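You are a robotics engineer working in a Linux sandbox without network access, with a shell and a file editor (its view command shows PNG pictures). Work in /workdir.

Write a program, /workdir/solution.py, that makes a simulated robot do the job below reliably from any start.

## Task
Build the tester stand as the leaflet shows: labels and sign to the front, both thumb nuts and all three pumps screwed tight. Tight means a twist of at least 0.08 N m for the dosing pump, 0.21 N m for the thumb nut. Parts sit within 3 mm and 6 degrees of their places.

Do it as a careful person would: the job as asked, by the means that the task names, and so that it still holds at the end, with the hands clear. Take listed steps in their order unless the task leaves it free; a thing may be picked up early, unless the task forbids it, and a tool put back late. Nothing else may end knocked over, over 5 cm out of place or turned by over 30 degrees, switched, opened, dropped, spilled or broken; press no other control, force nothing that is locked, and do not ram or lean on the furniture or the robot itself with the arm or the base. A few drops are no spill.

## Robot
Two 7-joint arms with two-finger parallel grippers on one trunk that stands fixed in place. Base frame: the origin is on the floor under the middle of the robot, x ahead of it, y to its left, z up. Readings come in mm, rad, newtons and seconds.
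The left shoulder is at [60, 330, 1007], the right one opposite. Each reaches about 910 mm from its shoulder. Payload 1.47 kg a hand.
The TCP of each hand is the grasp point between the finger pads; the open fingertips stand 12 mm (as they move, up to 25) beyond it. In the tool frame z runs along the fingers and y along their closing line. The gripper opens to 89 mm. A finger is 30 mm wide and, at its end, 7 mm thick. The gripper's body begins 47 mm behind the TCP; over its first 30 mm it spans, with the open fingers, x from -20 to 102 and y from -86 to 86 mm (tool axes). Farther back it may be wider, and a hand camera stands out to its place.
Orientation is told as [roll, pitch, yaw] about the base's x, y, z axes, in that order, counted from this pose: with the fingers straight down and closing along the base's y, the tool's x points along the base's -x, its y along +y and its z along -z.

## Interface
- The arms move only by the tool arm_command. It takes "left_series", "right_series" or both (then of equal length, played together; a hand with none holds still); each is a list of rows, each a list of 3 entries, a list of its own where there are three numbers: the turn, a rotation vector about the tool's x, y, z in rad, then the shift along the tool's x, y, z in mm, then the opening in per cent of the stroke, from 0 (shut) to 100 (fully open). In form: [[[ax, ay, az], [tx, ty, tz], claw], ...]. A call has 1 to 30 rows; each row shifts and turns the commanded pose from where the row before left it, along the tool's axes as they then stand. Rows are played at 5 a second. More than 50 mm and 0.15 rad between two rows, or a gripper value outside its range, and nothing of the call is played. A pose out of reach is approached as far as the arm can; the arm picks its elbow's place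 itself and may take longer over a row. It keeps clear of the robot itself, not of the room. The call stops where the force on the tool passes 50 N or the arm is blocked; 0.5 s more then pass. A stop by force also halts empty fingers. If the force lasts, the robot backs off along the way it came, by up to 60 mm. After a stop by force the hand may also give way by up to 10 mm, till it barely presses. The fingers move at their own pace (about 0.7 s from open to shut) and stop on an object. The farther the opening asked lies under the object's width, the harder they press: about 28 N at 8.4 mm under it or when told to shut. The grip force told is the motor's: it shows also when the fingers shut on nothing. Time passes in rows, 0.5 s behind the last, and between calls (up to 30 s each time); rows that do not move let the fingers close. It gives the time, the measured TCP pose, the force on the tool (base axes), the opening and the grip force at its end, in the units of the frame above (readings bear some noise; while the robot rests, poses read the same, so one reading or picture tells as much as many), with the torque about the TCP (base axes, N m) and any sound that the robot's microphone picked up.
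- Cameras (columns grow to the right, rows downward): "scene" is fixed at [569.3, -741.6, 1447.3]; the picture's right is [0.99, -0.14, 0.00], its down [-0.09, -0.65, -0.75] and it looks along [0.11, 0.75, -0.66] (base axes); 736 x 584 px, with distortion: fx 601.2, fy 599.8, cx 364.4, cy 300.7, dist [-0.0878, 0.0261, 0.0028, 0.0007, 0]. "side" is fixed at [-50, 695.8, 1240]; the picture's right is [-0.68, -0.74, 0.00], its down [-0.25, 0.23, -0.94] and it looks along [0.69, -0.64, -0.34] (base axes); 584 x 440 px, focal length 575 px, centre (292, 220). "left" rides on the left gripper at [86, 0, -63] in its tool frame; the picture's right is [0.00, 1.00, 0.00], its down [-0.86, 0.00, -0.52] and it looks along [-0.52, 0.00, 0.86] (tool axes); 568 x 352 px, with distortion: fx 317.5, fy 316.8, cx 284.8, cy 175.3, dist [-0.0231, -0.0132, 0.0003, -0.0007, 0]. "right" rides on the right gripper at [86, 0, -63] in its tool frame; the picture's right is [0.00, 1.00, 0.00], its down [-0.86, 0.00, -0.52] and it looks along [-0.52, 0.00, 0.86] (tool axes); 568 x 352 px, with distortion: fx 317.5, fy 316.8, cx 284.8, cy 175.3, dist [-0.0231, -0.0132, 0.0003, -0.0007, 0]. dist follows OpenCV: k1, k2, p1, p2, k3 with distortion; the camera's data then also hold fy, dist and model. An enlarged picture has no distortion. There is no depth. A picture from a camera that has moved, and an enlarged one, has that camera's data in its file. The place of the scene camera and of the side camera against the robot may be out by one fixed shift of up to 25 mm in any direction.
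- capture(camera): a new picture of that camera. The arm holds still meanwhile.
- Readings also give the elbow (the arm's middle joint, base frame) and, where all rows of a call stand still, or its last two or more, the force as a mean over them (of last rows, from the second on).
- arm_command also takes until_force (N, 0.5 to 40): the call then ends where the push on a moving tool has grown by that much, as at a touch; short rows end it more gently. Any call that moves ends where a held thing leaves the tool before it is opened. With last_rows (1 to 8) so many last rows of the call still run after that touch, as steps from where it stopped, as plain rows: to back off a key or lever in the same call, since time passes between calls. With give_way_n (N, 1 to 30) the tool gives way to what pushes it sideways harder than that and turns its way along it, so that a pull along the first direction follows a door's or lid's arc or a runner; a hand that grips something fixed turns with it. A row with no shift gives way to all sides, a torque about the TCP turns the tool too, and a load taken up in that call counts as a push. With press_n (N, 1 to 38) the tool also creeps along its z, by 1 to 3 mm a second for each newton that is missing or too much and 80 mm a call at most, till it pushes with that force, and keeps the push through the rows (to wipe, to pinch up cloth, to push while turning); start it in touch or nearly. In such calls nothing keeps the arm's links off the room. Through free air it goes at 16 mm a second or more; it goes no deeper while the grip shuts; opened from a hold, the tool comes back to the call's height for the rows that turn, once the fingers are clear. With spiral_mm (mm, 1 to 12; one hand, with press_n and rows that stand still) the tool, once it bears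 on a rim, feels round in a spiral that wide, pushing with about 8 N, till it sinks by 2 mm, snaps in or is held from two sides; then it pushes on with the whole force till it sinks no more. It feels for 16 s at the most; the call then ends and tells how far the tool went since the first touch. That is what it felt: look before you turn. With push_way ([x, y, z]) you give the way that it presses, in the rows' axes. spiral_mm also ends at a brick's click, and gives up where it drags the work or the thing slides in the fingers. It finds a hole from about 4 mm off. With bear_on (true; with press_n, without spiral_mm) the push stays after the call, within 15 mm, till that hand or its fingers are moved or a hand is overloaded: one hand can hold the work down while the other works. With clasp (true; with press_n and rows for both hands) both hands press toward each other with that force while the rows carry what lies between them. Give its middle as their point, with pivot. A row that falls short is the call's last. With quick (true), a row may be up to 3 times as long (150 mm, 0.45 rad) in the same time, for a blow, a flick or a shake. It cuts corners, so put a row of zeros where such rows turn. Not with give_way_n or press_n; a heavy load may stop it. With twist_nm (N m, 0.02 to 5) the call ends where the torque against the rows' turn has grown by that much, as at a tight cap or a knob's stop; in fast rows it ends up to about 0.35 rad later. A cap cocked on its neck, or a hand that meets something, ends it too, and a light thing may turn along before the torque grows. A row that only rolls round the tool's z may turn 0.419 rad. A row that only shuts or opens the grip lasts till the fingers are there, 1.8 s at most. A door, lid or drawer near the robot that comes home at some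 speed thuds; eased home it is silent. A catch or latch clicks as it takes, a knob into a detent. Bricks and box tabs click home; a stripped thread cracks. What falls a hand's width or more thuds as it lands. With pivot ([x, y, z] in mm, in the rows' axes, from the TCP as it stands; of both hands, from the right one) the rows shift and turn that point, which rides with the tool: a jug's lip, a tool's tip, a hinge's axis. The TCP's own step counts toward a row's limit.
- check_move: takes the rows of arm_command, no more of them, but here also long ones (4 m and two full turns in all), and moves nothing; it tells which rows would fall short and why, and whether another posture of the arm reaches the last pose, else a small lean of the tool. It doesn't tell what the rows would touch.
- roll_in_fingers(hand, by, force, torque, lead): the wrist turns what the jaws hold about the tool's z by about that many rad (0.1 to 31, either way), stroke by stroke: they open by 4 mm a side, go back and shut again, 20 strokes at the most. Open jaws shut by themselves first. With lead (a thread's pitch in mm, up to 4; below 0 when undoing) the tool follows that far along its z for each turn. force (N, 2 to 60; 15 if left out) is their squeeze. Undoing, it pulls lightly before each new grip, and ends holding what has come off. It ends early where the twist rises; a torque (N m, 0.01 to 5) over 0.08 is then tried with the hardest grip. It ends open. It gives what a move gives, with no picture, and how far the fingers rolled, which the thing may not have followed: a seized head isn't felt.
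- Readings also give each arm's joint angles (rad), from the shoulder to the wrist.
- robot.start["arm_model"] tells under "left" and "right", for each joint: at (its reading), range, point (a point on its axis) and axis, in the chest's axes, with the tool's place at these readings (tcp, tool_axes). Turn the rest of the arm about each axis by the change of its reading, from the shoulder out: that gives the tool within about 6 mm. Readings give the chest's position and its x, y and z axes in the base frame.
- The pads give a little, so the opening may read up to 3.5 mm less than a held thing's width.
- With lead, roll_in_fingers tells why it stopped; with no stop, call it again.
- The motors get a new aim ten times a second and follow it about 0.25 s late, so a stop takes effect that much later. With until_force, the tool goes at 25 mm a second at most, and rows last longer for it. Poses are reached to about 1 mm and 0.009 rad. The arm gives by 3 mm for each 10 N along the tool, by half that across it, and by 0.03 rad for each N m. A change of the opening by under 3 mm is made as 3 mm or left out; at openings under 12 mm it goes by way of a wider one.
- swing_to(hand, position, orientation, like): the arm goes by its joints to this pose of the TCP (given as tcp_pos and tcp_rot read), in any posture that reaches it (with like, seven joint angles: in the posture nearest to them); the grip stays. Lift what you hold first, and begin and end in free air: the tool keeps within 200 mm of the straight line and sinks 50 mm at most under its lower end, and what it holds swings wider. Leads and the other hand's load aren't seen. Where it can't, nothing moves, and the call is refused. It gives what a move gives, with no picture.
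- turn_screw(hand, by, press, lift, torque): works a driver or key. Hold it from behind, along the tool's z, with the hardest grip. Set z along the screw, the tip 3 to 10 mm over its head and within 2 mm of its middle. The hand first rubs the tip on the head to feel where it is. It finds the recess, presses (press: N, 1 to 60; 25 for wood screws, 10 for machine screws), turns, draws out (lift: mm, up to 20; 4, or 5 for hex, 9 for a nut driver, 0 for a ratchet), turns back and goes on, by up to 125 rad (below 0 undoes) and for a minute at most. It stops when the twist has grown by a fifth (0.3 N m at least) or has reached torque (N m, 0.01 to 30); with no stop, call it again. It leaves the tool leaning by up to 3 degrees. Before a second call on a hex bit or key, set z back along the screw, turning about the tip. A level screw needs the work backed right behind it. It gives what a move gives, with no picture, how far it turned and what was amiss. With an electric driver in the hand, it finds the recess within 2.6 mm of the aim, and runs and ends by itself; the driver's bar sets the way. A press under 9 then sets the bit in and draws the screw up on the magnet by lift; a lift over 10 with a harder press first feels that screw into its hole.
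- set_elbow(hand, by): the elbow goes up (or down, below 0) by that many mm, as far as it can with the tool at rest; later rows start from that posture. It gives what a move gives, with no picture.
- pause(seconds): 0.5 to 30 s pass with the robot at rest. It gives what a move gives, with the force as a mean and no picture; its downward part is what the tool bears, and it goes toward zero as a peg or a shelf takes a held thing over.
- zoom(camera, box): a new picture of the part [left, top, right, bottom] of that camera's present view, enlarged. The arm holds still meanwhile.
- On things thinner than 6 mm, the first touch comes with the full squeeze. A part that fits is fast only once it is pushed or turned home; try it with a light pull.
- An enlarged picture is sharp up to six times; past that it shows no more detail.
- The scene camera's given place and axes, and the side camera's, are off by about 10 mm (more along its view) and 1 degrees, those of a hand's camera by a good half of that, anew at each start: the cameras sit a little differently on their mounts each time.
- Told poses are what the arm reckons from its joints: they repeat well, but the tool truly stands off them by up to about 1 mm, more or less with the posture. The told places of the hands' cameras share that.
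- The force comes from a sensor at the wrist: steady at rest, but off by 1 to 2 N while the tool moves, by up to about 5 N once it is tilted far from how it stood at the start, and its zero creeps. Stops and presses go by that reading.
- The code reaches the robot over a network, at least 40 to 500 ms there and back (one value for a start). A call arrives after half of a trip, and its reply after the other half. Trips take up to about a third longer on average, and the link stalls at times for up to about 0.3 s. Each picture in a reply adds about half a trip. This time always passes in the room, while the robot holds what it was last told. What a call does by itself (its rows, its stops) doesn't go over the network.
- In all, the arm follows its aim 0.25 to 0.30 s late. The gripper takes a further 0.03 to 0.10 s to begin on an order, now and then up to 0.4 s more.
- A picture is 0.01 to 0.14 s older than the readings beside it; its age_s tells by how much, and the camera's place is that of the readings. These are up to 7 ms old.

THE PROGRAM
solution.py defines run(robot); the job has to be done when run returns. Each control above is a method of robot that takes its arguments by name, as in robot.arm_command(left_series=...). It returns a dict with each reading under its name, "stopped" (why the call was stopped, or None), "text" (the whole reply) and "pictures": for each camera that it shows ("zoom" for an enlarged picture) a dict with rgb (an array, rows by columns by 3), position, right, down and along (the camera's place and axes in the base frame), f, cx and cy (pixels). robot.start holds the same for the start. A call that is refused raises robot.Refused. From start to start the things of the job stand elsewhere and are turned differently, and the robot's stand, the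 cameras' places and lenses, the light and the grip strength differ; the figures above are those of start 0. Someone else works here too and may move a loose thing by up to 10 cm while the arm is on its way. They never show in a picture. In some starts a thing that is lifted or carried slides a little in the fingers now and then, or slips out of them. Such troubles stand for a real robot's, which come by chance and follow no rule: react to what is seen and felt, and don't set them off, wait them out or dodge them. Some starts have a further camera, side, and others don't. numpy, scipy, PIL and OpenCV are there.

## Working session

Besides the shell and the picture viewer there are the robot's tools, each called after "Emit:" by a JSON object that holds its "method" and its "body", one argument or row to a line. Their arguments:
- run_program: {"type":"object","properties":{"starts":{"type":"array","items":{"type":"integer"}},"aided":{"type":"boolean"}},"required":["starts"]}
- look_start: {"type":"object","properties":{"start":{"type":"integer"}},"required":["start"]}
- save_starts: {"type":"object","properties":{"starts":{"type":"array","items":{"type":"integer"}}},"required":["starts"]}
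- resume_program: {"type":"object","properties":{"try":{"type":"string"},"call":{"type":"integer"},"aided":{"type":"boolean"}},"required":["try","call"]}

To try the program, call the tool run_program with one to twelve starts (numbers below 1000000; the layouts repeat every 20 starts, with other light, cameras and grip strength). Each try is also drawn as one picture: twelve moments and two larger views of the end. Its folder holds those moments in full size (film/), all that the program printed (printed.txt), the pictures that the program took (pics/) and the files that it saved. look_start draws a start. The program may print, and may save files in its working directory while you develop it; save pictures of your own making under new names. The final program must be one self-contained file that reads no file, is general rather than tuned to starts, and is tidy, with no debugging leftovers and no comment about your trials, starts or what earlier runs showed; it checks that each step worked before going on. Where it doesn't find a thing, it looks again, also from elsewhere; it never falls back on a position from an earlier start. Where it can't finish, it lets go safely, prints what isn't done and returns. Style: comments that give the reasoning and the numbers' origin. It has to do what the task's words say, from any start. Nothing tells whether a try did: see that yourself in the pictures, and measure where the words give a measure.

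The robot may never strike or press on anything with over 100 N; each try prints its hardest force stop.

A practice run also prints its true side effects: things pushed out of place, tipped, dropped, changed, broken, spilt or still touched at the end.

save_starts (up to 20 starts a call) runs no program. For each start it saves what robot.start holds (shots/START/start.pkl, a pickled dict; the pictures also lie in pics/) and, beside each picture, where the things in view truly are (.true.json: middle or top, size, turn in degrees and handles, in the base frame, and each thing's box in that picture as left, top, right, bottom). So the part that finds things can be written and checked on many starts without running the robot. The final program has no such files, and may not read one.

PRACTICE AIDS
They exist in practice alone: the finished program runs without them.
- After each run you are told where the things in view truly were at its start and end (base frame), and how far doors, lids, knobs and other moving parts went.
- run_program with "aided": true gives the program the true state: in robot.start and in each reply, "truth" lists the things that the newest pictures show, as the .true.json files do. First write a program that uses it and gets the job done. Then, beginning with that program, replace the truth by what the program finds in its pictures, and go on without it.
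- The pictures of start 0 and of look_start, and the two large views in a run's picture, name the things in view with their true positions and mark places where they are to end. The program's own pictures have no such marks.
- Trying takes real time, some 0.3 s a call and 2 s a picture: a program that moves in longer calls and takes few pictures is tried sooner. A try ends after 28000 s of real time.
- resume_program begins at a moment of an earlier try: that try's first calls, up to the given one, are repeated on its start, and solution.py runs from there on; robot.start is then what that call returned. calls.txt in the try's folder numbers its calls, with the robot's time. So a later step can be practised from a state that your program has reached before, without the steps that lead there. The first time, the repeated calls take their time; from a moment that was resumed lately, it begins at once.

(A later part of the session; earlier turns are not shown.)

```bash
cd /workdir; cat src/g_job.py
```

```text
# --------------------------------------------------------------------------------------------
# The job
# --------------------------------------------------------------------------------------------

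TRIES = 10
# After a miss the part is measured more closely. If that misses too, the aim is varied by the cameras' error.
AIMS = ((0, 0), (0, 0), (1.2, 0), (-1.2, 0), (0, 1.2), (0, -1.2))
FIT = 2.2               # mm by which the opening may miss a held part's width; a nut's corners make 1.6
SHORT = 3.0             # mm by which a part may miss its seat: the task's limit
APPROACH = 70.0         # height above a grip at which the tips clear the part and the camera has it in the middle


class Job(Scene):

    # Choosing hand and grip

    def room(self, part, hand, grip, place):
        """The gap (mm) that a hand has when it comes down to this grip with the part at `place`.

        It is 0 if the arm can't get there or can't lift the part out of its seat.
        """
        tool, foot = place @ grip, grip.inv(part.foot)
        if tool.R[2, 2] > -0.4:     # not from above
            return 0.0
        if not (hand.manages(tool, part.play, foot) and hand.manages(tool.up(part.depth + 5), 3.5, foot)):
            return 0.0
        return self.clearances(hand, [tool.drawn(h) for h in (0, 25, 50)], part.opening, part, loaded=False).min()

    def spots(self, part):
        """Poses in which a part can be put aside: on its fixture, or where the bench's front has most room."""
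        others, body = [t for t in self.things() if t is not part], surface(part.solids, 8.0)
        points = at_height(grid((20, 20), (460, 20)) + vec(FRONT + 70, 0), self.bench)
        merits = np.min([t.distance(points + 10 * EZ) for t in others], 0).clip(0, 100)
        merits -= 0.05 * np.linalg.norm(points - part.place().p, axis=1)
        spots = [part.home @ Pose(R=rz(yaw)) for yaw in (0, 180)] if part is self.plate else []
        for _ in range(4):
            point = points[merits.argmax()]
            merits[np.linalg.norm(points - point, axis=1) < 110] = -np.inf
            for rest in part.rests:
                for yaw in range(0, 360, 45):
                    spot = Pose(point, rz(yaw)) @ rest.shifted(-rest(part.middle) * vec(1, 1, 0))
                    if spot(body)[:, 0].min() > FRONT + 15 and min(t.distance(spot(body)).min() for t in others) > 15:
                        spots.append(spot)
        return spots

    def plan(self, part, goals):
        """The next move on the shortest way to one of the goals: a hand, a grip, and the goal or a spot on the way; or None."""
        start = part.place()
        hands = sorted(self.hands, key=lambda h: np.linalg.norm(h.shoulder - start.p))
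        usual, odd = ([(hand, grip) for grip in grips for hand in hands if part.failures[hand, grip] < 2] for grips in part.holds)
        room = functools.lru_cache(maxsize=None)(lambda hold, place: self.room(part, *hold, place))

        def choices():
            """The ways to hold it where it is, in groups from the best to the worst."""
            if part.holder in self.hands:
                yield [(part.holder, part.pose.inv)]
                return
            for holds in (usual, odd):
                for gap in (5.0, 1.5, 0.8):
                    yield [hold for hold in holds if room(hold, start) > gap]

        places, spots = goals, None
        while places:
            for holds in choices():
                for place in places:
                    for hold in holds:
                        if room(hold, place) > 0.8:
                            return *hold, place
            onward = [hold for hold in usual + odd if any(room(hold, place) > 0.8 for place in places)]
            spots = self.spots(part) if spots is None else [spot for spot in spots if spot not in places]
            places = [spot for spot in spots if any(room(hold, spot) > 1.5 for hold in onward)]
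        return None

    def drag_plan(self, part):
        """A hand, its pose with the shut fingers on top of the part, and a free way of 50 mm toward the most room."""
        others, body = [t for t in self.things() if t is not part], part.place()(part.body)
        centre = body.mean(0)
        top = vec(*centre[:2], body[np.linalg.norm((body - centre)[:, :2], axis=1) < 12, 2].max())

        def gaps(points):
            return np.min([t.distance(points) for t in others], 0)

        ways = [rz(yaw) @ EX * 50 for yaw in range(0, 360, 15)]
        ways.sort(key=lambda way: -gaps(at_height((body + way)[:, :2], self.bench + 8)).clip(None, 40).mean())
        for way in ways:
            if (centre + way)[0] > FRONT + 45 and gaps(body + 2 * EZ + np.linspace(0.2, 1, 9)[:, None, None] * way).min() > -0.5:
                for lean, yaw, hand in itertools.product((0, -20, 20, -40), range(0, 360, 45), self.hands):
                    tool = Pose(top, hand_axes(yaw, lean)) @ Pose((0, 0, -tip_reach(0)))
                    poses = [tool.up(40)] + [tool.shifted(share * way) for share in np.linspace(0, 1, 5)]
                    if all(map(hand.reaches, poses)) and self.clearances(hand, poses, 0, part).min() > 2:
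                        return hand, tool, way
        raise Trouble("no hand can bring the %s from where it is to its place" % part.name)

    def drag(self, part):
        """Draw a part out of a place that is too tight for the fingers. The pads grip it better than the bench does."""
        part.failures.clear()
        if part.holder in self.hands:
            raise Trouble("the %s can't be put down as it is held" % part.name)
        try:
            hand, tool, way = self.drag_plan(part)
            note("drag", hand.name, tool, way)
            hand.opening = 0.0
            self.travel(hand, tool.up(40))
            if hand.feel(tool.up(-6)):
                hand.go(hand.pose.shifted(way), step=5.0, press_n=5.0, push_way=(hand.pose.R.T @ -EZ).tolist())
            hand.move(hand.pose.up(APPROACH), step=20.0)
        finally:
            part.lost = True

    def fetch(self, part, seats, above=0.0):
        """Get the part into a hand that can take it to a seat, setting it down on the way if need be. Gives that seat."""
        goals = [self.base.pose @ seat.up(above) for seat in seats]
        for _ in range(5):
            if part.lost:
                self.locate(part)
            move = self.plan(part, goals)
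            if move is None:
                self.drag(part)
                continue
            hand, grip, place = move
            note("plan", part.name, hand.name, "grip", grip, "tool", part.place() @ grip, "to", place, place @ grip)
            if part.holder is not hand:
                try:
                    self.pick(part, hand, grip)
                except Trouble:
                    part.failures[hand, grip] += 1
                    raise
            if place in goals:
                return seats[goals.index(place)]
            self.set_down(part, place)
        raise Trouble("the %s does not get any nearer to its place" % part.name)

    # Taking up and setting down

    def pick(self, part, hand, grip):
        part.holder, part.pose = None, part.place()
        hand.opening = STROKE       # out of the camera's way
        self.travel(hand, (part.pose @ grip).drawn(APPROACH))
        # It may have been moved since it was last seen.
        turns = np.linspace(-18, 18, 13) if part.period or part.pose.tilt > 45 else (0,)
        shots, others = [hand.look()], self.things()
        if not recognised(shots, part, others, self.bench, home_in(shots, part, part.pose, turns, others, span=4.5)):
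            part.lost = True
            raise Trouble("the %s is not where it was" % part.name)
        tool = part.pose @ grip
        hand.set_opening(part.opening)
        hand.move(tool.drawn(APPROACH - 15))
        if hand.feel(tool):
            part.lost = True
            raise Trouble("the fingers met something above the %s" % part.name)
        self.take_hold(hand, part, grip)
        if hand.feel(tool.up(part.depth + 8), 12.0):        # the stand would move at 15 N
            self.let_go(part, None, part.place())
            raise Trouble("the %s does not come free" % part.name)

    def take_hold(self, hand, part, grip):
        hand.idle = hand.moment[2]
        hand.set_opening(part.width - 12)       # 8.4 mm under the width gives the full squeeze
        if abs(hand.width - part.width) > FIT:
            part.lost = True
            raise Trouble("the fingers shut to %.1f mm on the %s" % (hand.width, part.name))
        hand.load, part.holder, part.pose = part, hand, grip.inv

    def align(self, shots):
        """Fit the stand to the first shot and the others to the stand: each arm errs by up to 1 mm with its posture."""
        def fitted():
            frees = [Free(self.base, "pose", (1.5, 1.5, 0.5, 0, 0, 0.4))]
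            frees += [Free(shot, "tool", (1.5, 1.5, 1.5, 0.2, 0.2, 0.2)) for shot in shots[1:]]
            return agreement(fit([(shot, thing) for shot in shots for thing in self.stand()], frees, self.things(), (4, 2, 2)))

        if not shots:
            raise Trouble("no hand gets to where it sees the stand")
        if fitted() > SURE:
            return
        # It is loose on the bench and may have been pushed, by up to 10 cm.
        near, kept = fitted(), self.base.pose
        turned = [Pose(kept.p, rz(yaw) @ kept.R) for yaw in np.linspace(-30, 30, 21)]
        search(shots, self.base, turned, grid((105, 3), (105, 3), (0, 1)), self.things(), blur=2.5)
        home_in(shots, self.base, self.base.pose, np.linspace(-2, 2, 5), self.things(), span=4.5)
        if fitted() < max(near + 0.1, SURE):
            self.base.pose = kept
            if near < 0.8 * SURE:
                raise Trouble("the stand can't be made out")

    def sight(self, part, closely):
        """Measure how a held part sits in the fingers, against the stand.

        The pads fix all but its slide and its turn between them. Its own hand's picture tells little of
        depth, so in doubt the other hand looks too, and the part is searched for in case it has slid far.
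        """
        hand, held, others = part.holder, part.pose, self.things()
        shots, spread = [hand.look()], (2, 0.2, 1.5, 0, part.sway, 0)
        self.align(shots)
        if not closely and refine(shots, part, others, spread, (8, 4, 2, 2)) > 0.75:
            return
        part.pose = held
        shots += self.view(part.place()(part.middle) - EZ * part.depth / 2, 20 * hand.side, 60, 290)
        self.park(self.other(hand))
        self.align(shots)
        spread = (2, 0.3, 2, 0.2, max(part.sway, 1.0), 0.2)
        near, kept = refine(shots, part, others, spread, (5, 3, 2, 2)), part.pose
        leans = [Pose(R=ry(lean)) @ held for lean in np.linspace(-14, 14, 15)]
        search(shots, part, leans, grid((12, 1.5), (0, 1), (12, 1.5)), others)
        far = refine(shots, part, others, spread)
        if far < near + 0.08:
            part.pose = kept
        if max(near, far) < SURE:
            raise Trouble("the %s does not look as it should in the fingers" % part.name)

    def let_go(self, part, holder, pose, rise=APPROACH):
        hand = part.holder
        hand.set_opening(part.opening)
        hand.load, part.holder, part.pose = None, holder, pose
        if rise:
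            hand.move(hand.pose.drawn(rise), step=20.0)

    def set_down(self, part, spot):
        """Put a held part aside. It may tip or roll when it is let go, so it has to be looked for afterwards."""
        tool = spot @ part.pose.inv
        self.travel(part.holder, tool.up(25))
        part.holder.feel(tool.up(-5))
        self.let_go(part, None, spot)
        part.lost = True

    def height(self, part, seat):
        """How far a held part's foot is above where it is when the part sits in a seat."""
        return (part.place()(part.foot) - (self.base.pose @ seat)(part.foot))[2]

    def insert(self, part, seats, above=0.0):
        """Fetch a part and lower it into one of the seats, or onto a thread that takes `above` it. Gives the seat."""
        seat = self.fetch(part, seats, above)
        hand = part.holder

        def tool(height):
            return (self.base.pose @ seat @ part.pose.inv).shifted(vec(*AIMS[part.misses % len(AIMS)], above + height))

        self.travel(hand, tool(part.depth + 20))
        self.sight(part, closely=part.misses > 0)
        hand.settle(tool(part.depth + 3))
        hand.feel(tool(-3))
        if self.height(part, seat) - above > part.rim / 2:      # it bears on a rim: the seats have 1 mm of play at most
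            note("spiral", part.name, round(self.height(part, seat) - above, 1))
            hand.press(6.0, spiral_mm=3.0)
        short = self.height(part, seat) - above
        note("short", part.name, round(short, 1))
        if short > part.rim / 2:
            part.misses += 1
            raise Trouble("the %s stopped %.1f mm above its seat" % (part.name, short))
        return seat

    def recover(self, part):
        """After trouble: bring the hands up into free air, and note whether the part is still held."""
        for hand in self.hands:
            if hand.load and abs(hand.width - hand.load.width) > FIT:
                hand.load.pose, hand.load.holder, hand.load.lost, hand.load = hand.load.place(), None, True, None
            if hand not in self.parked:
                if not hand.load and hand.opening < part.opening:
                    hand.set_opening(part.opening)
                if hand.pose(hand.foot())[2] < self.bench + 170:
                    hand.go(hand.pose.up(part.depth + 10) if hand.load else hand.pose.drawn(APPROACH), step=15.0)

    def persist(self, part, step, *arguments):
        """Do a step of the leaflet, looking afresh and trying again when something goes wrong."""
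        for _ in range(TRIES):
            try:
                return step(part, *arguments)
            except Trouble as trouble:
                print("trouble:", trouble)
                self.recover(part)
        raise Hopeless("the %s could not be fitted" % part.name)

    def put_in(self, part, seats):
        seat = self.insert(part, seats)
        self.let_go(part, self.base, seat)
        self.check(part)

    def check(self, part):
        """Look at a part that has been let go, in doubt from more sides. It has to be where it was put."""
        seat, shots = part.pose, []
        for yaw in (0, 40, -40):
            shots += self.view(part.place()(part.middle), yaw, 55, 260)
            self.align(shots)
            others, spread = self.things(), (1.5, 1.5, 3, 2, part.play, 4 * (part.period > 0))
            part.lost = not recognised(shots, part, others, self.bench, refine(shots, part, others, spread, (5, 3, 2)))
            seen, part.pose = part.place(), seat
            off = np.linalg.norm((seen(part.middle) - part.place()(part.middle))[:2])
            rise = (seen(part.corners) - part.place()(part.corners))[:, 2].max()
            note("check", part.name, part.lost, round(off, 1), round(rise, 1), part.place().inv @ seen)
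            if not part.lost and max(off, rise) < SHORT:
                break
        else:
            part.holder, part.pose = None, seen
            raise Trouble("the %s is not in its seat" % part.name)
        if isinstance(part, Bottle):
            part.holder, part.pose = None, part.place()
            self.read_label(part, shots)
            if abs(wrap(part.pose.yaw - self.base.pose.yaw)) > 45:
                raise Trouble("the label of the %s is not to the front" % part.name)
            part.holder, part.pose = self.base, seat

    # Screwing

    def arc(self, hand, part, tool):
        """The widest span of the last joint (from, to) over which the open hand can turn round a part."""
        rolls = np.linspace(-ROLL_LIMIT + 3, ROLL_LIMIT - 3, 34)
        poses = [hand.eased(Pose(tool.p, rz(roll - hand.roll(tool)) @ tool.R)) for roll in rolls]
        free = np.r_[False, self.clearances(hand, poses, part.opening, part, loaded=False) > 1.0, False]
        changes = np.flatnonzero(np.diff(free)).reshape(-1, 2)
        if not len(changes):
            raise Trouble("there is no room to turn the %s" % part.name)
        first, end = max(changes, key=lambda c: c[1] - c[0])
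        return rolls[first + (first > 0)], rolls[end - 1 - (end < len(rolls))]

    def take_straight(self, hand, part, seat, roll):
        """Take a part that sits on its thread along its axis, the last joint as near under `roll` as the part allows."""
        thread = part.thread

        def tool():
            any_way = Pose((self.base.pose @ seat).p) @ part.grip((0, 0, thread.tips), part.place().yaw + thread.facet)
            back = thread.symmetry * math.floor((roll - hand.roll(any_way)) / thread.symmetry)
            return Pose(any_way.p, rz(back) @ any_way.R)

        hand.opening = part.opening
        if np.linalg.norm((hand.pose(hand.foot()) - tool().p)[:2]) < 5 and hand.pose.tilt < 5:
            hand.twist(hand.roll(hand.pose) - hand.roll(tool()), 23.0)
        else:
            self.travel(hand, tool().up(APPROACH))
            self.align([hand.look()])
        if thread.lift:
            hand.move(tool().up(thread.lift - 5))
            if hand.feel(tool()):
                raise Trouble("the fingers met something above the %s" % part.name)
        else:
            hand.move(tool())
        self.take_hold(hand, part, part.place().inv @ hand.pose)

    def screwing_hand(self, part, seat):
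        tool = Pose((self.base.pose @ seat).p) @ part.grip((0, 0, part.thread.tips), 180)
        hand = min(self.hands, key=lambda h: (h.load is not part, h.stretch(tool) + 3 * (h in self.parked)))
        return hand, *self.arc(hand, part, tool)

    def nozzle(self, pump):
        """Measure the yaw of a pump on its bottle. From the side, the nozzle is seen against the plate, not the black tray."""
        put = pump.pose
        for side in sorted((1, -1), key=lambda s: s * put.p[1]):
            shots = self.view(pump.place()((0, 0, 34)), 75 * side, 45, 180)
            if shots:
                self.align(shots)
                share = home_in(shots, pump, put, np.arange(-180, 180, 4), self.things(), span=1.5)
                yaw, pump.pose = pump.pose.yaw, put
                note("nozzle", round(yaw, 1), round(share, 2))
                if share > SURE:
                    pump.pose = Pose(put.p, rz(yaw))
                    return yaw
        raise Trouble("the nozzle of the %s can't be made out" % pump.name)

    def leave_on_thread(self, part, seat, height, rise):
        self.let_go(part, self.base, Pose(seat.up(height).p, rz(part.place().yaw - self.base.pose.yaw)), rise)

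    def face_front(self, pump, seat):
        """Turn a loose pump on its neck till the nozzle points to the front: it comes tight after two full turns."""
        thread, (hand, low, high) = pump.thread, self.screwing_hand(pump, seat)
        for _ in range(4):
            yaw = self.nozzle(pump) - 1.5       # tightening takes it that much farther
            if abs(yaw) < 3:
                return
            self.take_straight(hand, pump, seat, min((yaw + thread.symmetry) / 2, high))
            down, roll = hand.pose, hand.roll(hand.pose)
            fast = hand.feel(down.up(4), 6.0)       # lifted, or its thread would take while it is turned
            if not fast:
                hand.twist(np.clip(yaw, roll - high, roll - low), thread.pace)
            hand.feel(Pose(down.p, hand.pose.R))
            self.leave_on_thread(pump, seat, thread.start, APPROACH)
            if fast:
                return

    def unscrew(self, pump, seat):
        """Undo a pump, and a sixth of a turn more, so that it rests loose on its neck."""
        thread, (hand, low, high) = pump.thread, self.screwing_hand(pump, seat)
        left = thread.length + 60
        while left > 1:
            self.take_straight(hand, pump, seat, low + thread.symmetry)
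            stroke = min(left, thread.span, high - hand.roll(hand.pose))
            hand.twist(-stroke, thread.pace, press_n=2.0)       # the light push makes the hand follow it up
            left -= stroke
            self.leave_on_thread(pump, seat, thread.start * max(1 - left / thread.length, 0), thread.lift)

    def stroke(self, hand, thread, end, first):
        """Turn a held part till the last joint is at `end`, pressing lightly. True once it is tight."""
        # The thread takes only under a push, so the first stroke lets that build up and then starts slowly.
        lead = (0, 0, 0, 0, 1, 2, 4, 6, 9, 13, 19) if first else ()
        while hand.roll(hand.pose) > end + 5:
            stopped = hand.twist(hand.roll(hand.pose) - end, thread.pace, lead, press_n=4.0, twist_nm=thread.snug)
            lead = ()
            if stopped and "torque grew" not in stopped:
                raise Trouble("the %s hand stopped: %s" % (hand.name, stopped))
            if stopped:
                # The stop may be a jolt. A tight thread keeps up its torque through further small steps.
                torques = [0.0, 0.0]
                while len(torques) < 10 and torques[-2] < thread.tight and hand.roll(hand.pose) > end - 3:
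                    hand.twist(2.3, 2.3)
                    torques = sorted(torques + [hand.moment[2] - hand.idle])
                if torques[-2] > thread.enough:
                    return True
        return False

    def screw(self, part, seat):
        """Screw a part tight that sits on its thread, held or not, and let go of it."""
        thread, (hand, low, high) = part.thread, self.screwing_hand(part, seat)
        turned = 0.0
        while turned < 1.6 * thread.length:
            if not hand.load:
                self.take_straight(hand, part, seat, high + 2)
            before, tight = hand.roll(hand.pose), False
            try:
                if not turned:
                    hand.press(4.0)
                tight = self.stroke(hand, thread, max(low, before - thread.span), first=not turned)
            finally:        # whatever happens, the hand must not rise with it: it would lift the stand
                turned += before - hand.roll(hand.pose)
                rest = 0.0 if tight else thread.start * max(1 - turned / thread.length, 0)
                note("stroke", part.name, self.base.pose.inv @ part.place(), round(turned), tight)
                self.leave_on_thread(part, seat, rest, APPROACH if tight else thread.lift)
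            if tight:
                note("TIGHT", part.name, "turned", round(turned), "yaw", round(part.pose.yaw))
                return self.check(part)
        part.holder, part.pose, part.lost = None, part.place(), True        # it can't be on its thread: look how it lies
        raise Trouble("the %s does not come tight" % part.name)

    def fit_nut(self, nut, seats):
        if nut.holder is not self.base:     # else an earlier try got it onto its thread
            seat = self.insert(nut, seats, nut.thread.start)
            if nut.pose.tilt > 1.5:         # it has to be taken straight to be turned
                self.let_go(nut, self.base, seat.up(nut.thread.start))
        if nut.holder is self.base:
            self.check(nut)
        self.screw(nut, seats[0])

    def fit_pump(self, pump, seats):
        if pump.holder is not self.base:
            seat = self.insert(pump, seats, pump.thread.start)
            self.let_go(pump, self.base, seat.up(pump.thread.start))
        self.check(pump)
        for tries_left in (2, 1, 0):
            self.face_front(pump, seats[0])
            self.screw(pump, seats[0])
            if abs(self.nozzle(pump)) < 5.5:        # the task's 6 degrees, less the measure's error
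                return
            if tries_left:      # its thread took late
                self.unscrew(pump, seats[0])
        print("A pump is tight, but its nozzle points %.0f degrees off the front." % abs(pump.pose.yaw))

    # The sign

    def slot_in(self, sign, seat):
        """The slot is only 0.6 mm wider and longer than the sign, so a corner goes in first and finds the end."""
        self.fetch(sign, [seat])
        hand = sign.holder

        def tool(x, y, height, lean):
            """With the corner this far from its place, and the bottom edge rising from it by `lean` degrees."""
            corner = Pose(sign.foot)
            return self.base.pose @ seat @ corner @ Pose((x, y, height), rx(lean)) @ corner.inv @ sign.pose.inv

        self.travel(hand, tool(0, 4, 32, 3))
        self.sight(sign, closely=True)
        for x in (0, 1.5, -1.5, 3, -3):
            hand.move(tool(x, 4, 20, 3), step=10.0)
            if not hand.feel(tool(x, 4, 11, 3), 3.0):
                break
        else:
            raise Trouble("the corner of the sign does not find the slot")
        hand.move(tool(x, -1, 11, 3), step=2.0)
        hand.feel(tool(0, -1, -3, 1), 3.0)
        short = self.height(sign, seat)
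        note("short", sign.name, x, round(short, 1))
        if short > SHORT:
            raise Trouble("the sign stopped %.1f mm above its seat" % short)
        self.let_go(sign, self.base, seat)

    def set_upright(self, sign, seat):
        """Nudge the sign upright, where it stands on its own edge. Leaning in the slot's play, its middle is 5 mm off.

        It tips over from 1.2 degrees on, so a finger brings it to just short of upright and lets it settle.
        """
        sign.holder, sign.pose, gap = self.base, seat, 14.0      # leaning, its top is 10 mm off
        astride = self.base.pose @ seat @ sign.grip((0, 37, 171), 90, -50)
        hand = min(self.hands, key=lambda h: h.stretch(astride))
        hand.opening = 2 * gap + sign.width
        self.travel(hand, astride.up(40))
        hand.move(astride, step=10.0)
        for _ in range(TRIES):
            hand.play([hand.pose] * 10)
            leans = [seat @ Pose(R=ry(lean)) for lean in np.linspace(-3.5, 3.5, 15)]
            share = search([hand.look()], sign, leans, grid((0, 1), (1.5, 1.5), (1.5, 1.5)), self.things())
            off, sign.pose = sign.pose(sign.middle)[0] - seat.p[0], seat
            note("lean", round(off, 1), round(share, 2))
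            if abs(off) < 1.2:      # the measure is good to about a millimetre
                break
            way = self.base.pose.R[:, 0] * -np.sign(off)
            hand.move(astride.shifted(way * (gap - 1)), step=1.0)
            hand.move(astride, step=3.0)
        hand.move(astride.up(APPROACH), step=20.0)

    def fit_sign(self, sign, seat):
        if sign.lost or np.linalg.norm(sign.place().p - (self.base.pose @ seat).p) > 2 * SHORT or sign.holder in self.hands:
            self.slot_in(sign, seat)
        self.set_upright(sign, seat)
        self.check(sign)

    def steps(self):
        """The leaflet's steps in their order: the part, what is done with it, and where."""
        yield self.tray, self.put_in, [Pose((RECESS, 0, FLOOR), rz(yaw)) for yaw in (0, 180)]
        # The nearest bottle first, so that none is carried over another.
        for colour in sorted(POCKETS, key=lambda c: np.linalg.norm(self.bottles[c].pose.p - self.base.pose.p)):
            yield self.bottles[colour], self.put_in, [Pose((ROW, POCKETS[colour], FLOOR))]
        yield self.plate, self.put_in, [Pose((ROW, 0, SHOULDER), rz(yaw)) for yaw in (0, 180)]
        yaws = sorted(range(-180, 180, 30), key=abs)
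        for nut, y in zip(sorted(self.nuts, key=lambda n: n.place().p[1]), STUDS):
            yield nut, self.fit_nut, [Pose((ROW, y, SHOULDER + 5), rz(yaw)) for yaw in yaws]
        for pump, y in zip(sorted(self.pumps, key=lambda p: p.place().p[1]), sorted(POCKETS.values())):
            yield pump, self.fit_pump, [Pose((ROW, y, FLOOR + NECK_TOP - 11), rz(yaw)) for yaw in yaws]
        yield self.sign, self.fit_sign, Pose((SLOT, 0, FLOOR))

    def withdraw(self):
        """Put aside what a hand still holds, and take both hands out of the way."""
        for hand in sorted(self.hands, key=lambda h: not h.load):
            try:
                part = hand.load
                if part:
                    spots = [part.home] * (part.fixture > 0) + self.spots(part)
                    self.set_down(part, max(spots, key=lambda s: min(self.room(part, hand, part.pose.inv, s), 1.5)))
                self.park(hand)
            except (Trouble, hand.robot.Refused) as trouble:
                print("the %s hand is not out of the way: %s" % (hand.name, trouble))


def run(robot):
    job, steps = Job(robot), None
    try:
        job.survey()
        steps = list(job.steps())
        while steps:
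            job.persist(*steps[0])
            steps.pop(0)
        print("The stand is built.")
    except (Trouble, Hopeless, robot.Refused) as trouble:
        # Later steps build on earlier ones, so none is taken out of turn.
        print("Given up: %s. Not done: %s." % (trouble, ", ".join(step[0].name for step in steps) if steps else "every step"))
    job.withdraw()
```

```bash
cd /workdir; cat src/d_arm.py src/f_scene.py
```

```text
# --------------------------------------------------------------------------------------------
# One arm
# --------------------------------------------------------------------------------------------

STROKE = 88.8           # full opening, as it reads
WRIST = 247.0           # from the TCP back to the sixth joint's axis (arm model)
WRIST_OFFSET = 76.0     # from that axis sideways to the seventh joint's (arm model)
REACH = 646.0           # upper arm plus forearm are 648.7 in the arm model; the elbow must not go straight
NEAREST = 180.0         # nor may it fold up fully
ROLL_LIMIT = 168.0      # the last joint ends at 175 degrees
SHORT_OF = "it fell short of its pose"


class Trouble(Exception):
    """A step did not go as it should. The message says what was seen or felt."""


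class Hopeless(Exception):
    """Trouble that another try will not mend."""


class Hand:
    """An arm with its gripper and camera. Moves are given as poses and sent as rows from the measured pose."""

    def __init__(self, robot, name):
        self.robot, self.name, self.side = robot, name, 1 if name == "left" else -1
        self.shoulder = vec(*robot.start["chest position"]) + vec(60, 330 * self.side, 0)
        self.offset = np.zeros(3)       # added to the told place, so that both arms agree on where things are
        self.read(robot.start)
        self.opening, self.load = STROKE, None
        self.idle = 0.0                 # what the torque about the vertical read before the last grip: its zero creeps
        picture = robot.start["pictures"][name]
        axes = np.array([picture["right"], picture["down"], picture["along"]], float).T
        self.mount = self.pose.inv @ Pose(picture["position"], Rotation.from_matrix(axes).as_matrix())

    def read(self, reply):
        angles = Rotation.from_euler("xyz", reply[self.name + "_tcp_rot"])
        self.pose = Pose(self.offset + reply[self.name + "_tcp_pos"], angles.as_matrix() @ DOWN)
        self.force, self.moment = vec(*reply[self.name + "_wrist_force"]), vec(*reply[self.name + "_moment"])
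        self.width, self.joints = reply[self.name + "_width"], reply[self.name + "_joint angles"]
        self.elbow = self.offset + reply[self.name + "_elbow"]

    def rebase(self, shift, shots):
        """Shift all that this arm has told and will tell about its place."""
        self.offset, self.shoulder, self.pose = self.offset + shift, self.shoulder + shift, self.pose.shifted(shift)
        for shot in shots:
            shot.tool = shot.tool.shifted(shift * (shot.hand is self))

    def look(self):
        return Shot(self.robot.capture(camera=self.name)["pictures"][self.name], self)

    # Reach. The shoulder's three joints meet in a point, so all depends on the way from there to the wrist.

    def to_wrist(self, pose):
        """That way, in the tool's axes."""
        return pose.R.T @ (pose.p - self.shoulder) - WRIST * EZ

    def stretch(self, pose):
        """How far apart the shoulder and the forearm's end have to be."""
        x, y, z = self.to_wrist(pose)
        return math.hypot(z, math.hypot(x, y) - WRIST_OFFSET)

    def roll(self, pose):
        """The last joint's angle in degrees: 0 with the camera on the side away from the shoulder."""
        x, y, _ = self.to_wrist(pose)
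        roll = math.degrees(math.atan2(y, x))
        if pose is self.pose:       # near the joint's ends only its reading tells which end it is
            roll += 360 * round((self.side * math.degrees(self.joints[6]) - roll) / 360)
        return roll

    @property
    def flipped(self):
        """Whether the wrist has bent over to its other side, where `roll` and `stretch` don't hold."""
        return self.joints[5] < 0

    def reaches(self, pose):
        return NEAREST <= self.stretch(pose) <= REACH + 0.5 and abs(self.roll(pose)) <= ROLL_LIMIT

    def foot(self):
        """The point that has to keep to its path, in the tool's frame: the load's foot, or the fingertips."""
        return self.load.pose(self.load.foot) if self.load else EZ * tip_reach(self.width)

    def eased(self, pose, about=None):
        """The pose, tipped toward the shoulder by as little as it takes to come within reach (30 degrees at most).

        It tips about a point in the tool's frame, the foot if none is given.
        """
        if self.stretch(pose) <= REACH:
            return pose
        about, axis = pose(self.foot() if about is None else about), unit(np.cross(pose(-WRIST * EZ) - self.shoulder, EZ))
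        low, high, best = 0.0, math.radians(30), pose
        for _ in range(9):
            tip = turn(axis * (low + high) / 2)
            tipped = Pose(about + tip @ (pose.p - about), tip @ pose.R)
            if self.stretch(tipped) <= REACH:
                high, best = (low + high) / 2, tipped
            else:
                low = (low + high) / 2
        return best

    def manages(self, pose, play, about):
        """Whether the arm comes to a pose with the tool tipped by no more than `play` degrees."""
        eased = self.eased(pose, about)
        return self.reaches(eased) and angle_between(pose, eased) <= play

    # Moves

    def line(self, start, goal, step, angle):
        """Eased poses along a straight line. They turn about the vertical the way that the last joint allows."""
        _, _, qz, qw = Rotation.from_matrix(goal.R @ start.R.T).as_quat()
        twist = 2 * math.degrees(math.atan2(qz, qw))
        twist += 360 * round((self.roll(goal) - self.roll(start) - twist) / 360)
        rest = turn_of(start.R.T @ rz(-twist) @ goal.R)
        n = max(np.linalg.norm(goal.p - start.p) / step, math.hypot(twist, math.degrees(np.linalg.norm(rest))) / angle)
        shares = np.linspace(0, 1, max(1, math.ceil(n)) + 1)[1:]
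        return [self.eased(Pose(start.p + (goal.p - start.p) * t, rz(twist * t) @ start.R @ turn(rest * t)))
                for t in shares]

    def play(self, poses, **options):
        """Send poses as rows, 30 to a call. Gives the reason if the arm stopped."""
        claw, rows = 100 * min(max(self.opening / STROKE, 0), 1), []
        for a, b in zip([self.pose] + poses, poses):
            spin, shift = turn_of(a.R.T @ b.R), a.R.T @ (b.p - a.p)
            limit = 0.41 if np.abs(spin[:2]).max() < 1e-6 else 0.148        # of a row, as is the 50 mm
            n = max(1, math.ceil(max(np.linalg.norm(spin) / limit, np.linalg.norm(shift) / 49)))
            rows += [[(spin / n).tolist(), (turn(-spin * k / n) @ shift / n).tolist(), claw] for k in range(n)]
        for first in range(0, len(rows), 30):
            reply = self.robot.arm_command(**{self.name + "_series": rows[first:first + 30]}, **options)
            self.read(reply)
            if reply["stopped"] or "out of reach" in reply["text"]:
                return reply["stopped"] or SHORT_OF
        return None

    def go(self, *goals, step=40.0, angle=7.5, **options):
        """Go through poses. A row that stands still at each lets the arm, which lags by 0.3 s, get there."""
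        poses = []
        for a, b in zip((self.pose,) + goals, goals):
            poses += self.line(a, b, step, angle)
            poses += poses[-1:]
        return self.play(poses, **options)

    def move(self, *goals, **pace):
        """Go where nothing should be in the way."""
        stopped = self.go(*goals, **pace)
        if stopped:
            raise Trouble("the %s hand stopped: %s" % (self.name, stopped))

    def settle(self, goal, tolerance=0.6):
        """Go to a pose. Friction in the joints leaves about 0.5 mm by chance, so a miss is tried again.

        A miss of over 2.5 mm means that something is in the way, and trying again would press on it.
        """
        goal, point = self.eased(goal), self.foot()
        self.move(goal, step=15.0)
        for _ in range(3):
            if not tolerance < np.linalg.norm(goal(point) - self.pose(point)) < 2.5:
                break
            self.move(goal)

    def feel(self, goal, force=4.0):
        """Go to a pose gently; True if something is in the way.

        The force reading wavers in motion and ends some moves in free air, so a touch counts only if a
        second, slower try from 2 mm back ends at the same place.
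        """
        way, last, step = unit(goal.p - self.pose.p), None, 4.0
        for _ in range(8):
            stopped = self.go(goal, step=step, until_force=force)
            if not stopped:
                return False
            if "as was asked" not in stopped:
                raise Trouble("the %s hand stopped: %s" % (self.name, stopped))
            if last is not None and (self.pose.p - last) @ way < 1.0:
                break
            last, step = self.pose.p, 2.0
            self.move(self.pose.shifted(-2 * way))
        return True

    def press(self, force, **options):
        """Push straight down."""
        self.play([self.pose] * 3, press_n=force, push_way=(self.pose.R.T @ -EZ).tolist(), **options)

    def twist(self, degrees, pace, lead=(), **options):
        """Turn the tool clockwise about its own axis: first through the `lead` angles, then `pace` degrees to a row."""
        n = max(1, math.ceil(abs(degrees) / pace))
        angles = list(lead) + [a for a in degrees * np.r_[1:n + 1, n] / n if not lead or a > lead[-1]]
        return self.play([self.pose @ Pose(R=rz(angle)) for angle in angles], **options)

    def set_opening(self, opening):
        self.opening = opening
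        self.play([self.pose])

    def swing(self, goal):
        """Go to a pose by the joints, into the posture with the elbow up in which `roll` and `stretch` hold."""
        x, y, _ = goal.p - self.shoulder
        like = [-self.side * math.atan2(y, x), 0.2, 0.0, 1.6, 0.0, 1.3, self.side * math.radians(self.roll(goal))]
        angles = Rotation.from_matrix(goal.R @ DOWN).as_euler("xyz")
        try:
            self.read(self.robot.swing_to(hand=self.name, position=(goal.p - self.offset).tolist(),
                                          orientation=angles.tolist(), like=like))
        except self.robot.Refused as refusal:
            raise Trouble("the %s arm can't swing there: %s" % (self.name, refusal))

    def viewpoint(self, target, yaw, slope, distance):
        """The tool pose from which the camera looks at a point, `slope` degrees off straight down."""
        axes = hand_axes(yaw, slope - 31)       # the camera is tipped 31 degrees toward the fingers
        return Pose(target - axes @ (self.mount.p + distance * self.mount.R[:, 2]), axes)


# --------------------------------------------------------------------------------------------
# The bench: what stands where, how the hands get about, and where they look
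# --------------------------------------------------------------------------------------------

MARGIN = 15.0           # kept from everything on free paths; the arm strays by a few mm at speed
FRONT = 500.0           # the bench's front edge
BENCH = 740.0           # the bench's height as a first guess; the survey measures it under the base


def hand_solids(width):
    """The gripper with its camera and wrist, in the tool's frame, measured on pictures of it."""
    half, tip = width / 2, tip_reach(width)
    span = max(60, half + 42)
    solids = [Box((-20, 20), (-span, span), (-78, -40)), Box((20, 102), (-25, 25), (-100, -47)),
              Box((-53, 53), (-60, 60), (-150, -78)), Rod(0, 0, 55, (-250, -150))]
    for s in (1, -1):
        for low, high, thickness in ((0, 6, 9), (6, 40, 16), (40, 50, 27), (50, 64, 40)):
            solids.append(Box((-15, 15), (s * half, s * (half + thickness)), (tip - high, tip - low)))
    return solids


@functools.lru_cache(maxsize=None)
def hand_points(width):
    """Points on the hand: close on the fingers' ends, which pass walls of 3.5 mm, wider apart elsewhere."""
    return np.concatenate([surface([s], 3.2 if s.hi[2] > 0 else 9.0) for s in hand_solids(width)])


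class Scene:
    def __init__(self, robot):
        self.hands = [Hand(robot, "left"), Hand(robot, "right")]
        self.bench = BENCH
        self.base, self.tray, self.plate, self.sign = Base(), Tray(), Plate(), Sign()
        self.bottles = {"yellow": Bottle("yellow", yellow), "green": Bottle("green", green),
                        "orange": Bottle("orange", orange)}
        self.nuts = [Nut("thumb nut") for _ in STUDS]
        self.pumps = [Pump("dosing pump") for _ in POCKETS]
        # In the order in which they are looked for: a large part hides a small one of its colour.
        self.parts = [self.sign, *self.bottles.values(), self.plate, self.tray, *self.pumps, *self.nuts]
        self.fixtures, self.parked = [], set()

    def things(self):
        return [p for p in [self.base] + self.parts if p.pose is not None and not p.lost] + self.fixtures

    def stand(self):
        return [self.base] + [p for p in self.parts if p.holder is self.base and not p.lost]

    def other(self, hand):
        return self.hands[hand is self.hands[0]]

    # Keeping clear

    def obstacles(self, hand, but=None):
        """What a hand may run into. The far end of the bench isn't surveyed, so it counts as taken."""
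        room = [Box((FRONT - 20, 1500), (-1000, 1000), (self.bench - 40, self.bench)), Box((890, 1500), (-1000, 1000), (0, 1500))]
        things = [t for t in self.things() if t.holder is not hand and t is not but] + [Thing("room", room, pose=Pose())]
        other = self.other(hand)
        if other in self.parked or other.load not in (None, but):       # else it will go aside first
            forearm = other.pose(-WRIST * EZ) - other.elbow
            axes = turn(unit(np.cross(EZ, forearm)) * math.acos(unit(forearm)[2]))
            things += [Thing("other hand", hand_solids(other.width), pose=other.pose),
                       Thing("other arm", [Rod(0, 0, 75, (0, np.linalg.norm(forearm) + 50))], pose=Pose(other.elbow, axes))]
        return things

    def clearances(self, hand, poses, opening, but=None, loaded=True):
        """For each pose, the gap between the hand with its load and all else, up to a little over the margin."""
        cloud = hand_points(round(opening))
        if hand.load and loaded:
            cloud = np.concatenate([cloud, hand.load.pose(surface(hand.load.solids, 6.0))])
        points = np.array([pose(cloud) for pose in poses])
        gaps = np.full(len(poses), MARGIN + 5)
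        lows, highs = points.min(1), points.max(1)
        for thing in self.obstacles(hand, but):
            corners = thing.place()(thing.corners)
            low, high = corners.min(0) - MARGIN - 5, corners.max(0) + MARGIN + 5
            for i in np.flatnonzero(((highs > low) & (lows < high)).all(1)):
                near = points[i][((points[i] > low) & (points[i] < high)).all(1)]
                if len(near):
                    gaps[i] = min(gaps[i], thing.distance(near).min())
        return gaps

    def route(self, hand, goal):
        """Poses to go through to a goal: the cheapest way that keeps the margin, over things or before them."""
        start, opening = hand.pose, hand.width if hand.load else max(hand.width, hand.opening)

        def cost(way):
            """Its length. With a load that counts the more, the farther this would fall and the nearer the edge it is."""
            points = np.array([pose(hand.foot()) for pose in (start,) + way])
            x, _, z = (points[1:] + points[:-1]).T / 2
            # A thing that falls over ends up to its own height and some 60 mm away.
            risk = (z - self.bench) / 50 + np.maximum(FRONT + 60 + hand.load.hi[2] - x, 0) / 25 if hand.load else 0 * x
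            return np.linalg.norm(np.diff(points, axis=0), axis=1) @ (1 + risk)

        ways = [(goal,)]
        for rise in (0, 25, 55, 100, 160):
            top = max(start.p[2], goal.p[2]) + rise
            for lane in (900, 650, 610, 570, 480):
                out, before = (Pose((min(p.p[0], lane), p.p[1], top), p.R) for p in (start, goal))
                ways.append((out, before, goal))
                if hand.load and not rise:      # away from the edge first, or low along the lane and up only before the goal
                    for first in (out, out.shifted(EX * np.clip(before.p[0] - out.p[0], 0, 70))):
                        ways += [(first, before, goal)]
                        ways += [(first.up(-h), before.up(-h), before, goal) for h in np.arange(top - start.p[2], 20, -25)]
        ends = self.clearances(hand, [start, hand.eased(goal)], opening)
        best, best_way = -MARGIN / 2, None
        for way in sorted(ways, key=cost):
            poses = [p for a, b in zip((start,) + way, way) for p in hand.line(a, b, 18.0, 9.0)]
            if not all(hand.reaches(p) for p in poses[1:]):
                continue
            # The ends may lie closer to things than the margin; it is asked for by degrees from there.
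            needed = np.full(len(poses), MARGIN)
            for end, gap in zip((start, goal), ends):
                away = np.array([np.linalg.norm(p.p - end.p) + angle_between(p, end) for p in poses])
                needed = np.minimum(needed, gap - 1 + 0.2 * away)
            spare = (self.clearances(hand, poses, opening) - needed).min()
            if spare > best:
                best, best_way = spare, way
            if spare >= 0:
                break
        if best_way is None:
            raise Trouble("the %s hand has no clear way" % hand.name)
        return best_way

    def travel(self, hand, goal):
        """Bring a hand to a pose on a clear way. The other one, if it is empty, goes aside first."""
        if not self.other(hand).load:
            self.park(self.other(hand))
        if not hand.load and (hand.flipped or max(abs(hand.joints[0]), abs(hand.joints[2])) > 1.9):
            self.park(hand)
        for first in (True, False):
            self.parked.discard(hand)
            try:
                return hand.move(*self.route(hand, goal), step=30.0 if hand.load else 45.0)
            except Trouble as trouble:
                if not (first and hand.flipped and SHORT_OF in str(trouble)):
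                    raise
                self.park(hand)

    def park(self, hand):
        """To the hand's own side, before the bench and above the tallest part.

        The first and third joint wind up against each other when the upper arm passes the vertical,
        till one is at its end. Here there is room to unwind them, and to bring a flipped wrist back.
        """
        if hand not in self.parked:
            rest = Pose(hand.shoulder + vec(420, 70 * hand.side, 15), hand_axes(180))
            hand.move(*self.route(hand, Pose(rest.p, hand.pose.R) if hand.flipped else rest), step=45.0)
            if hand.flipped or abs(hand.joints[2]) > 1.0 or angle_between(hand.pose, rest) > 5:
                hand.swing(rest)
            self.parked.add(hand)

    # Looking

    def view(self, target, yaw, slope, distance):
        """A list of one shot of a point from about this direction; empty if no free hand gets there."""
        hands = sorted((h for h in self.hands if not h.load), key=lambda h: np.linalg.norm(h.shoulder - target) + 150 * (h in self.parked))
        for off in (0, 15, -15, 30, -30):
            for hand in hands:
                pose = hand.viewpoint(target, yaw + off, slope, distance)
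                if hand.manages(pose, 0.0, EZ) and self.clearances(hand, [pose], STROKE)[0] > MARGIN:
                    hand.opening = STROKE
                    try:
                        self.travel(hand, pose)
                    except Trouble:
                        continue
                    return [hand.look()]
        return []

    def survey(self):
        """Find the base, calibrate both hand cameras on it, and find the parts.

        Nothing is known yet, so these views are all from above the height of the tallest part.
        """
        shots = []
        for hand in self.hands:
            pose = hand.viewpoint(vec(630, 290 * hand.side, BENCH + 50), 12 * hand.side, 44, 380)
            hand.swing(pose)
            hand.move(pose)
            shots.append(hand.look())
        for hand in self.hands:
            side = hand.side
            hand.move(hand.viewpoint(vec(690, 0, BENCH + 30), 0, 33, 300))
            views = [hand.look()]
            find_fingers(hand, [s for s in shots + views if s.hand is hand])
            if self.base.pose is None:
                found = candidates(views, self.base, [Pose((0, 0, BENCH))], [], BENCH)
                if not found:
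                    raise Trouble("the base is not in the middle of the bench")
                self.base.pose = found[0][1]
            for point, yaw, slope in (((-15, 0, 30), 150, 14), ((-10, 20 * side, 30), -100, 33)):
                hand.move(hand.viewpoint(self.base.pose(point), yaw * side, slope, 260))
                views.append(hand.look())
            first = self.base.pose
            if calibrate(hand, views, self.base, []) < SURE:
                raise Trouble("the base does not look as it should")
            if hand is self.hands[1]:
                # The arms may differ by 4 mm on where the base is. All places are kept as the first one has them.
                hand.rebase(first.p - self.base.pose.p, shots + views)
                self.base.pose = first
            hand.move(hand.pose.shifted(vec(-60, 0, 60)), hand.viewpoint(vec(640, 290 * side, BENCH + 50), 100 * side, 25, 330))
            shots += [views[1], hand.look()]
            self.park(hand)
        self.bench = self.base.pose.p[2]
        for part in self.parts:
            part.pose = find(shots, part, self.things(), self.bench)
            part.lost = part.pose is None
        for part in self.parts:
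            if part.lost:
                self.locate(part)
        self.set_fixtures()
        for bottle in self.bottles.values():
            self.read_label(bottle, shots)

    def set_fixtures(self):
        """The plate's rest, the sign's holder and the pumps' rack lie under the parts that come in them."""
        for part in self.parts:
            part.home = part.pose
        row = sorted((pump.pose.p for pump in self.pumps), key=lambda p: p[1])
        along = row[-1] - row[0]
        rack = Pose(np.mean(row, 0), rz(math.degrees(math.atan2(-along[0], along[1]))))
        self.fixtures = [
            Thing("rest", [Box((-27, 27), (-122, 122), (-16, -12)), Box((-24, 24), (100, 108), (-12, 0)),
                           Box((-24, 24), (-108, -100), (-12, 0))], pose=self.plate.pose),
            Thing("holder", [Box((-12, 12), (-90, 90), (-6, 22)), Box((-12, 12), (-100, 100), (-6, 0))], pose=self.sign.pose),
            Thing("rack", [Box((-20, 20), (-100, 100), (-92, 0)), Box((-20, 20), (-116, 116), (-92, -86))], pose=rack)]

    def locate(self, part):
        """Find a part anew, however it lies: round its last place, along the whole bench, then all that from other sides."""
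        spots = [vec(640, y, self.bench) for y in (-400, -200, 0, 200, 400)]
        if part.pose is not None:
            last = vec(*part.place()(part.middle)[:2], self.bench)
            spots = [last] + sorted(spots, key=lambda p: np.linalg.norm(p - last))
        part.holder, part.pose, part.lost = None, None, True
        if isinstance(part, Bottle):
            part.label.drawn = False
        # On the bench, on the base or another low thing, on top of the stand, or in its fixture.
        stances = [stance.up(self.bench + height) for height in (0, FLOOR, SHOULDER + 5) for stance in part.stances]
        stances += [Pose((0, 0, self.bench + part.fixture))] * (part.fixture > 0)
        rounds = ((0, 35, 380), (100, 25, 350)), ((-50, 40, 300), (160, 15, 300)), ((30, 60, 300), (-90, 30, 300))
        for sides, spot in itertools.product(rounds, spots):
            side, others, tried = 1 if spot[1] > 0 else -1, self.things(), []
            shots = [shot for yaw, slope, distance in sides for shot in self.view(spot, yaw * side, slope, distance)]
            for _, rough in candidates(shots, part, stances, others, self.bench) if shots else []:
                if len(tried) == 3 or any(np.linalg.norm(rough(part.middle) - middle) < 60 for middle in tried):
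                    continue
                tried.append(rough(part.middle))
                rough = find_fallen(shots, part, rough, others, self.bench)
                if rough is None:
                    continue
                # From afar, neither its height nor which way up it lies is sure.
                part.pose, part.lost = rough, False
                distance = 170 + 0.4 * np.linalg.norm(part.hi - part.lo)
                closer = [shot for yaw in (60, -60, 170) for shot in self.view(rough(part.middle), yaw, 35, distance)]
                part.pose = find_fallen(closer + shots[:3 - len(closer)], part, rough, others, self.bench)
                part.lost = part.pose is None
                if not part.lost:
                    if isinstance(part, Bottle):
                        self.read_label(part, closer)
                    return
        part.pose = None
        raise Hopeless("the %s is nowhere to be seen" % part.name)

    def read_label(self, bottle, shots):
        """Turn a bottle's model to its label, looking at one side after another till that is seen."""
        bottle.label.drawn = False
        sides = [bottle.pose.R @ rz(90 * k) @ EX for k in range(4)]
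        for yaw in sorted((math.degrees(math.atan2(y, x)) for x, y, _ in sides), key=abs) + [None]:
            if face_label(shots, bottle, self.things(), self.bench):
                bottle.label.drawn = True
                return
            if yaw is not None:
                closer = self.view(bottle.pose((0, 0, 50)), yaw, 45, 240)
                if closer:
                    home_in(closer, bottle, bottle.pose, np.linspace(-12, 12, 7), self.things())
                shots = shots + closer
        raise Trouble("the label of the %s can't be seen" % bottle.name)
```

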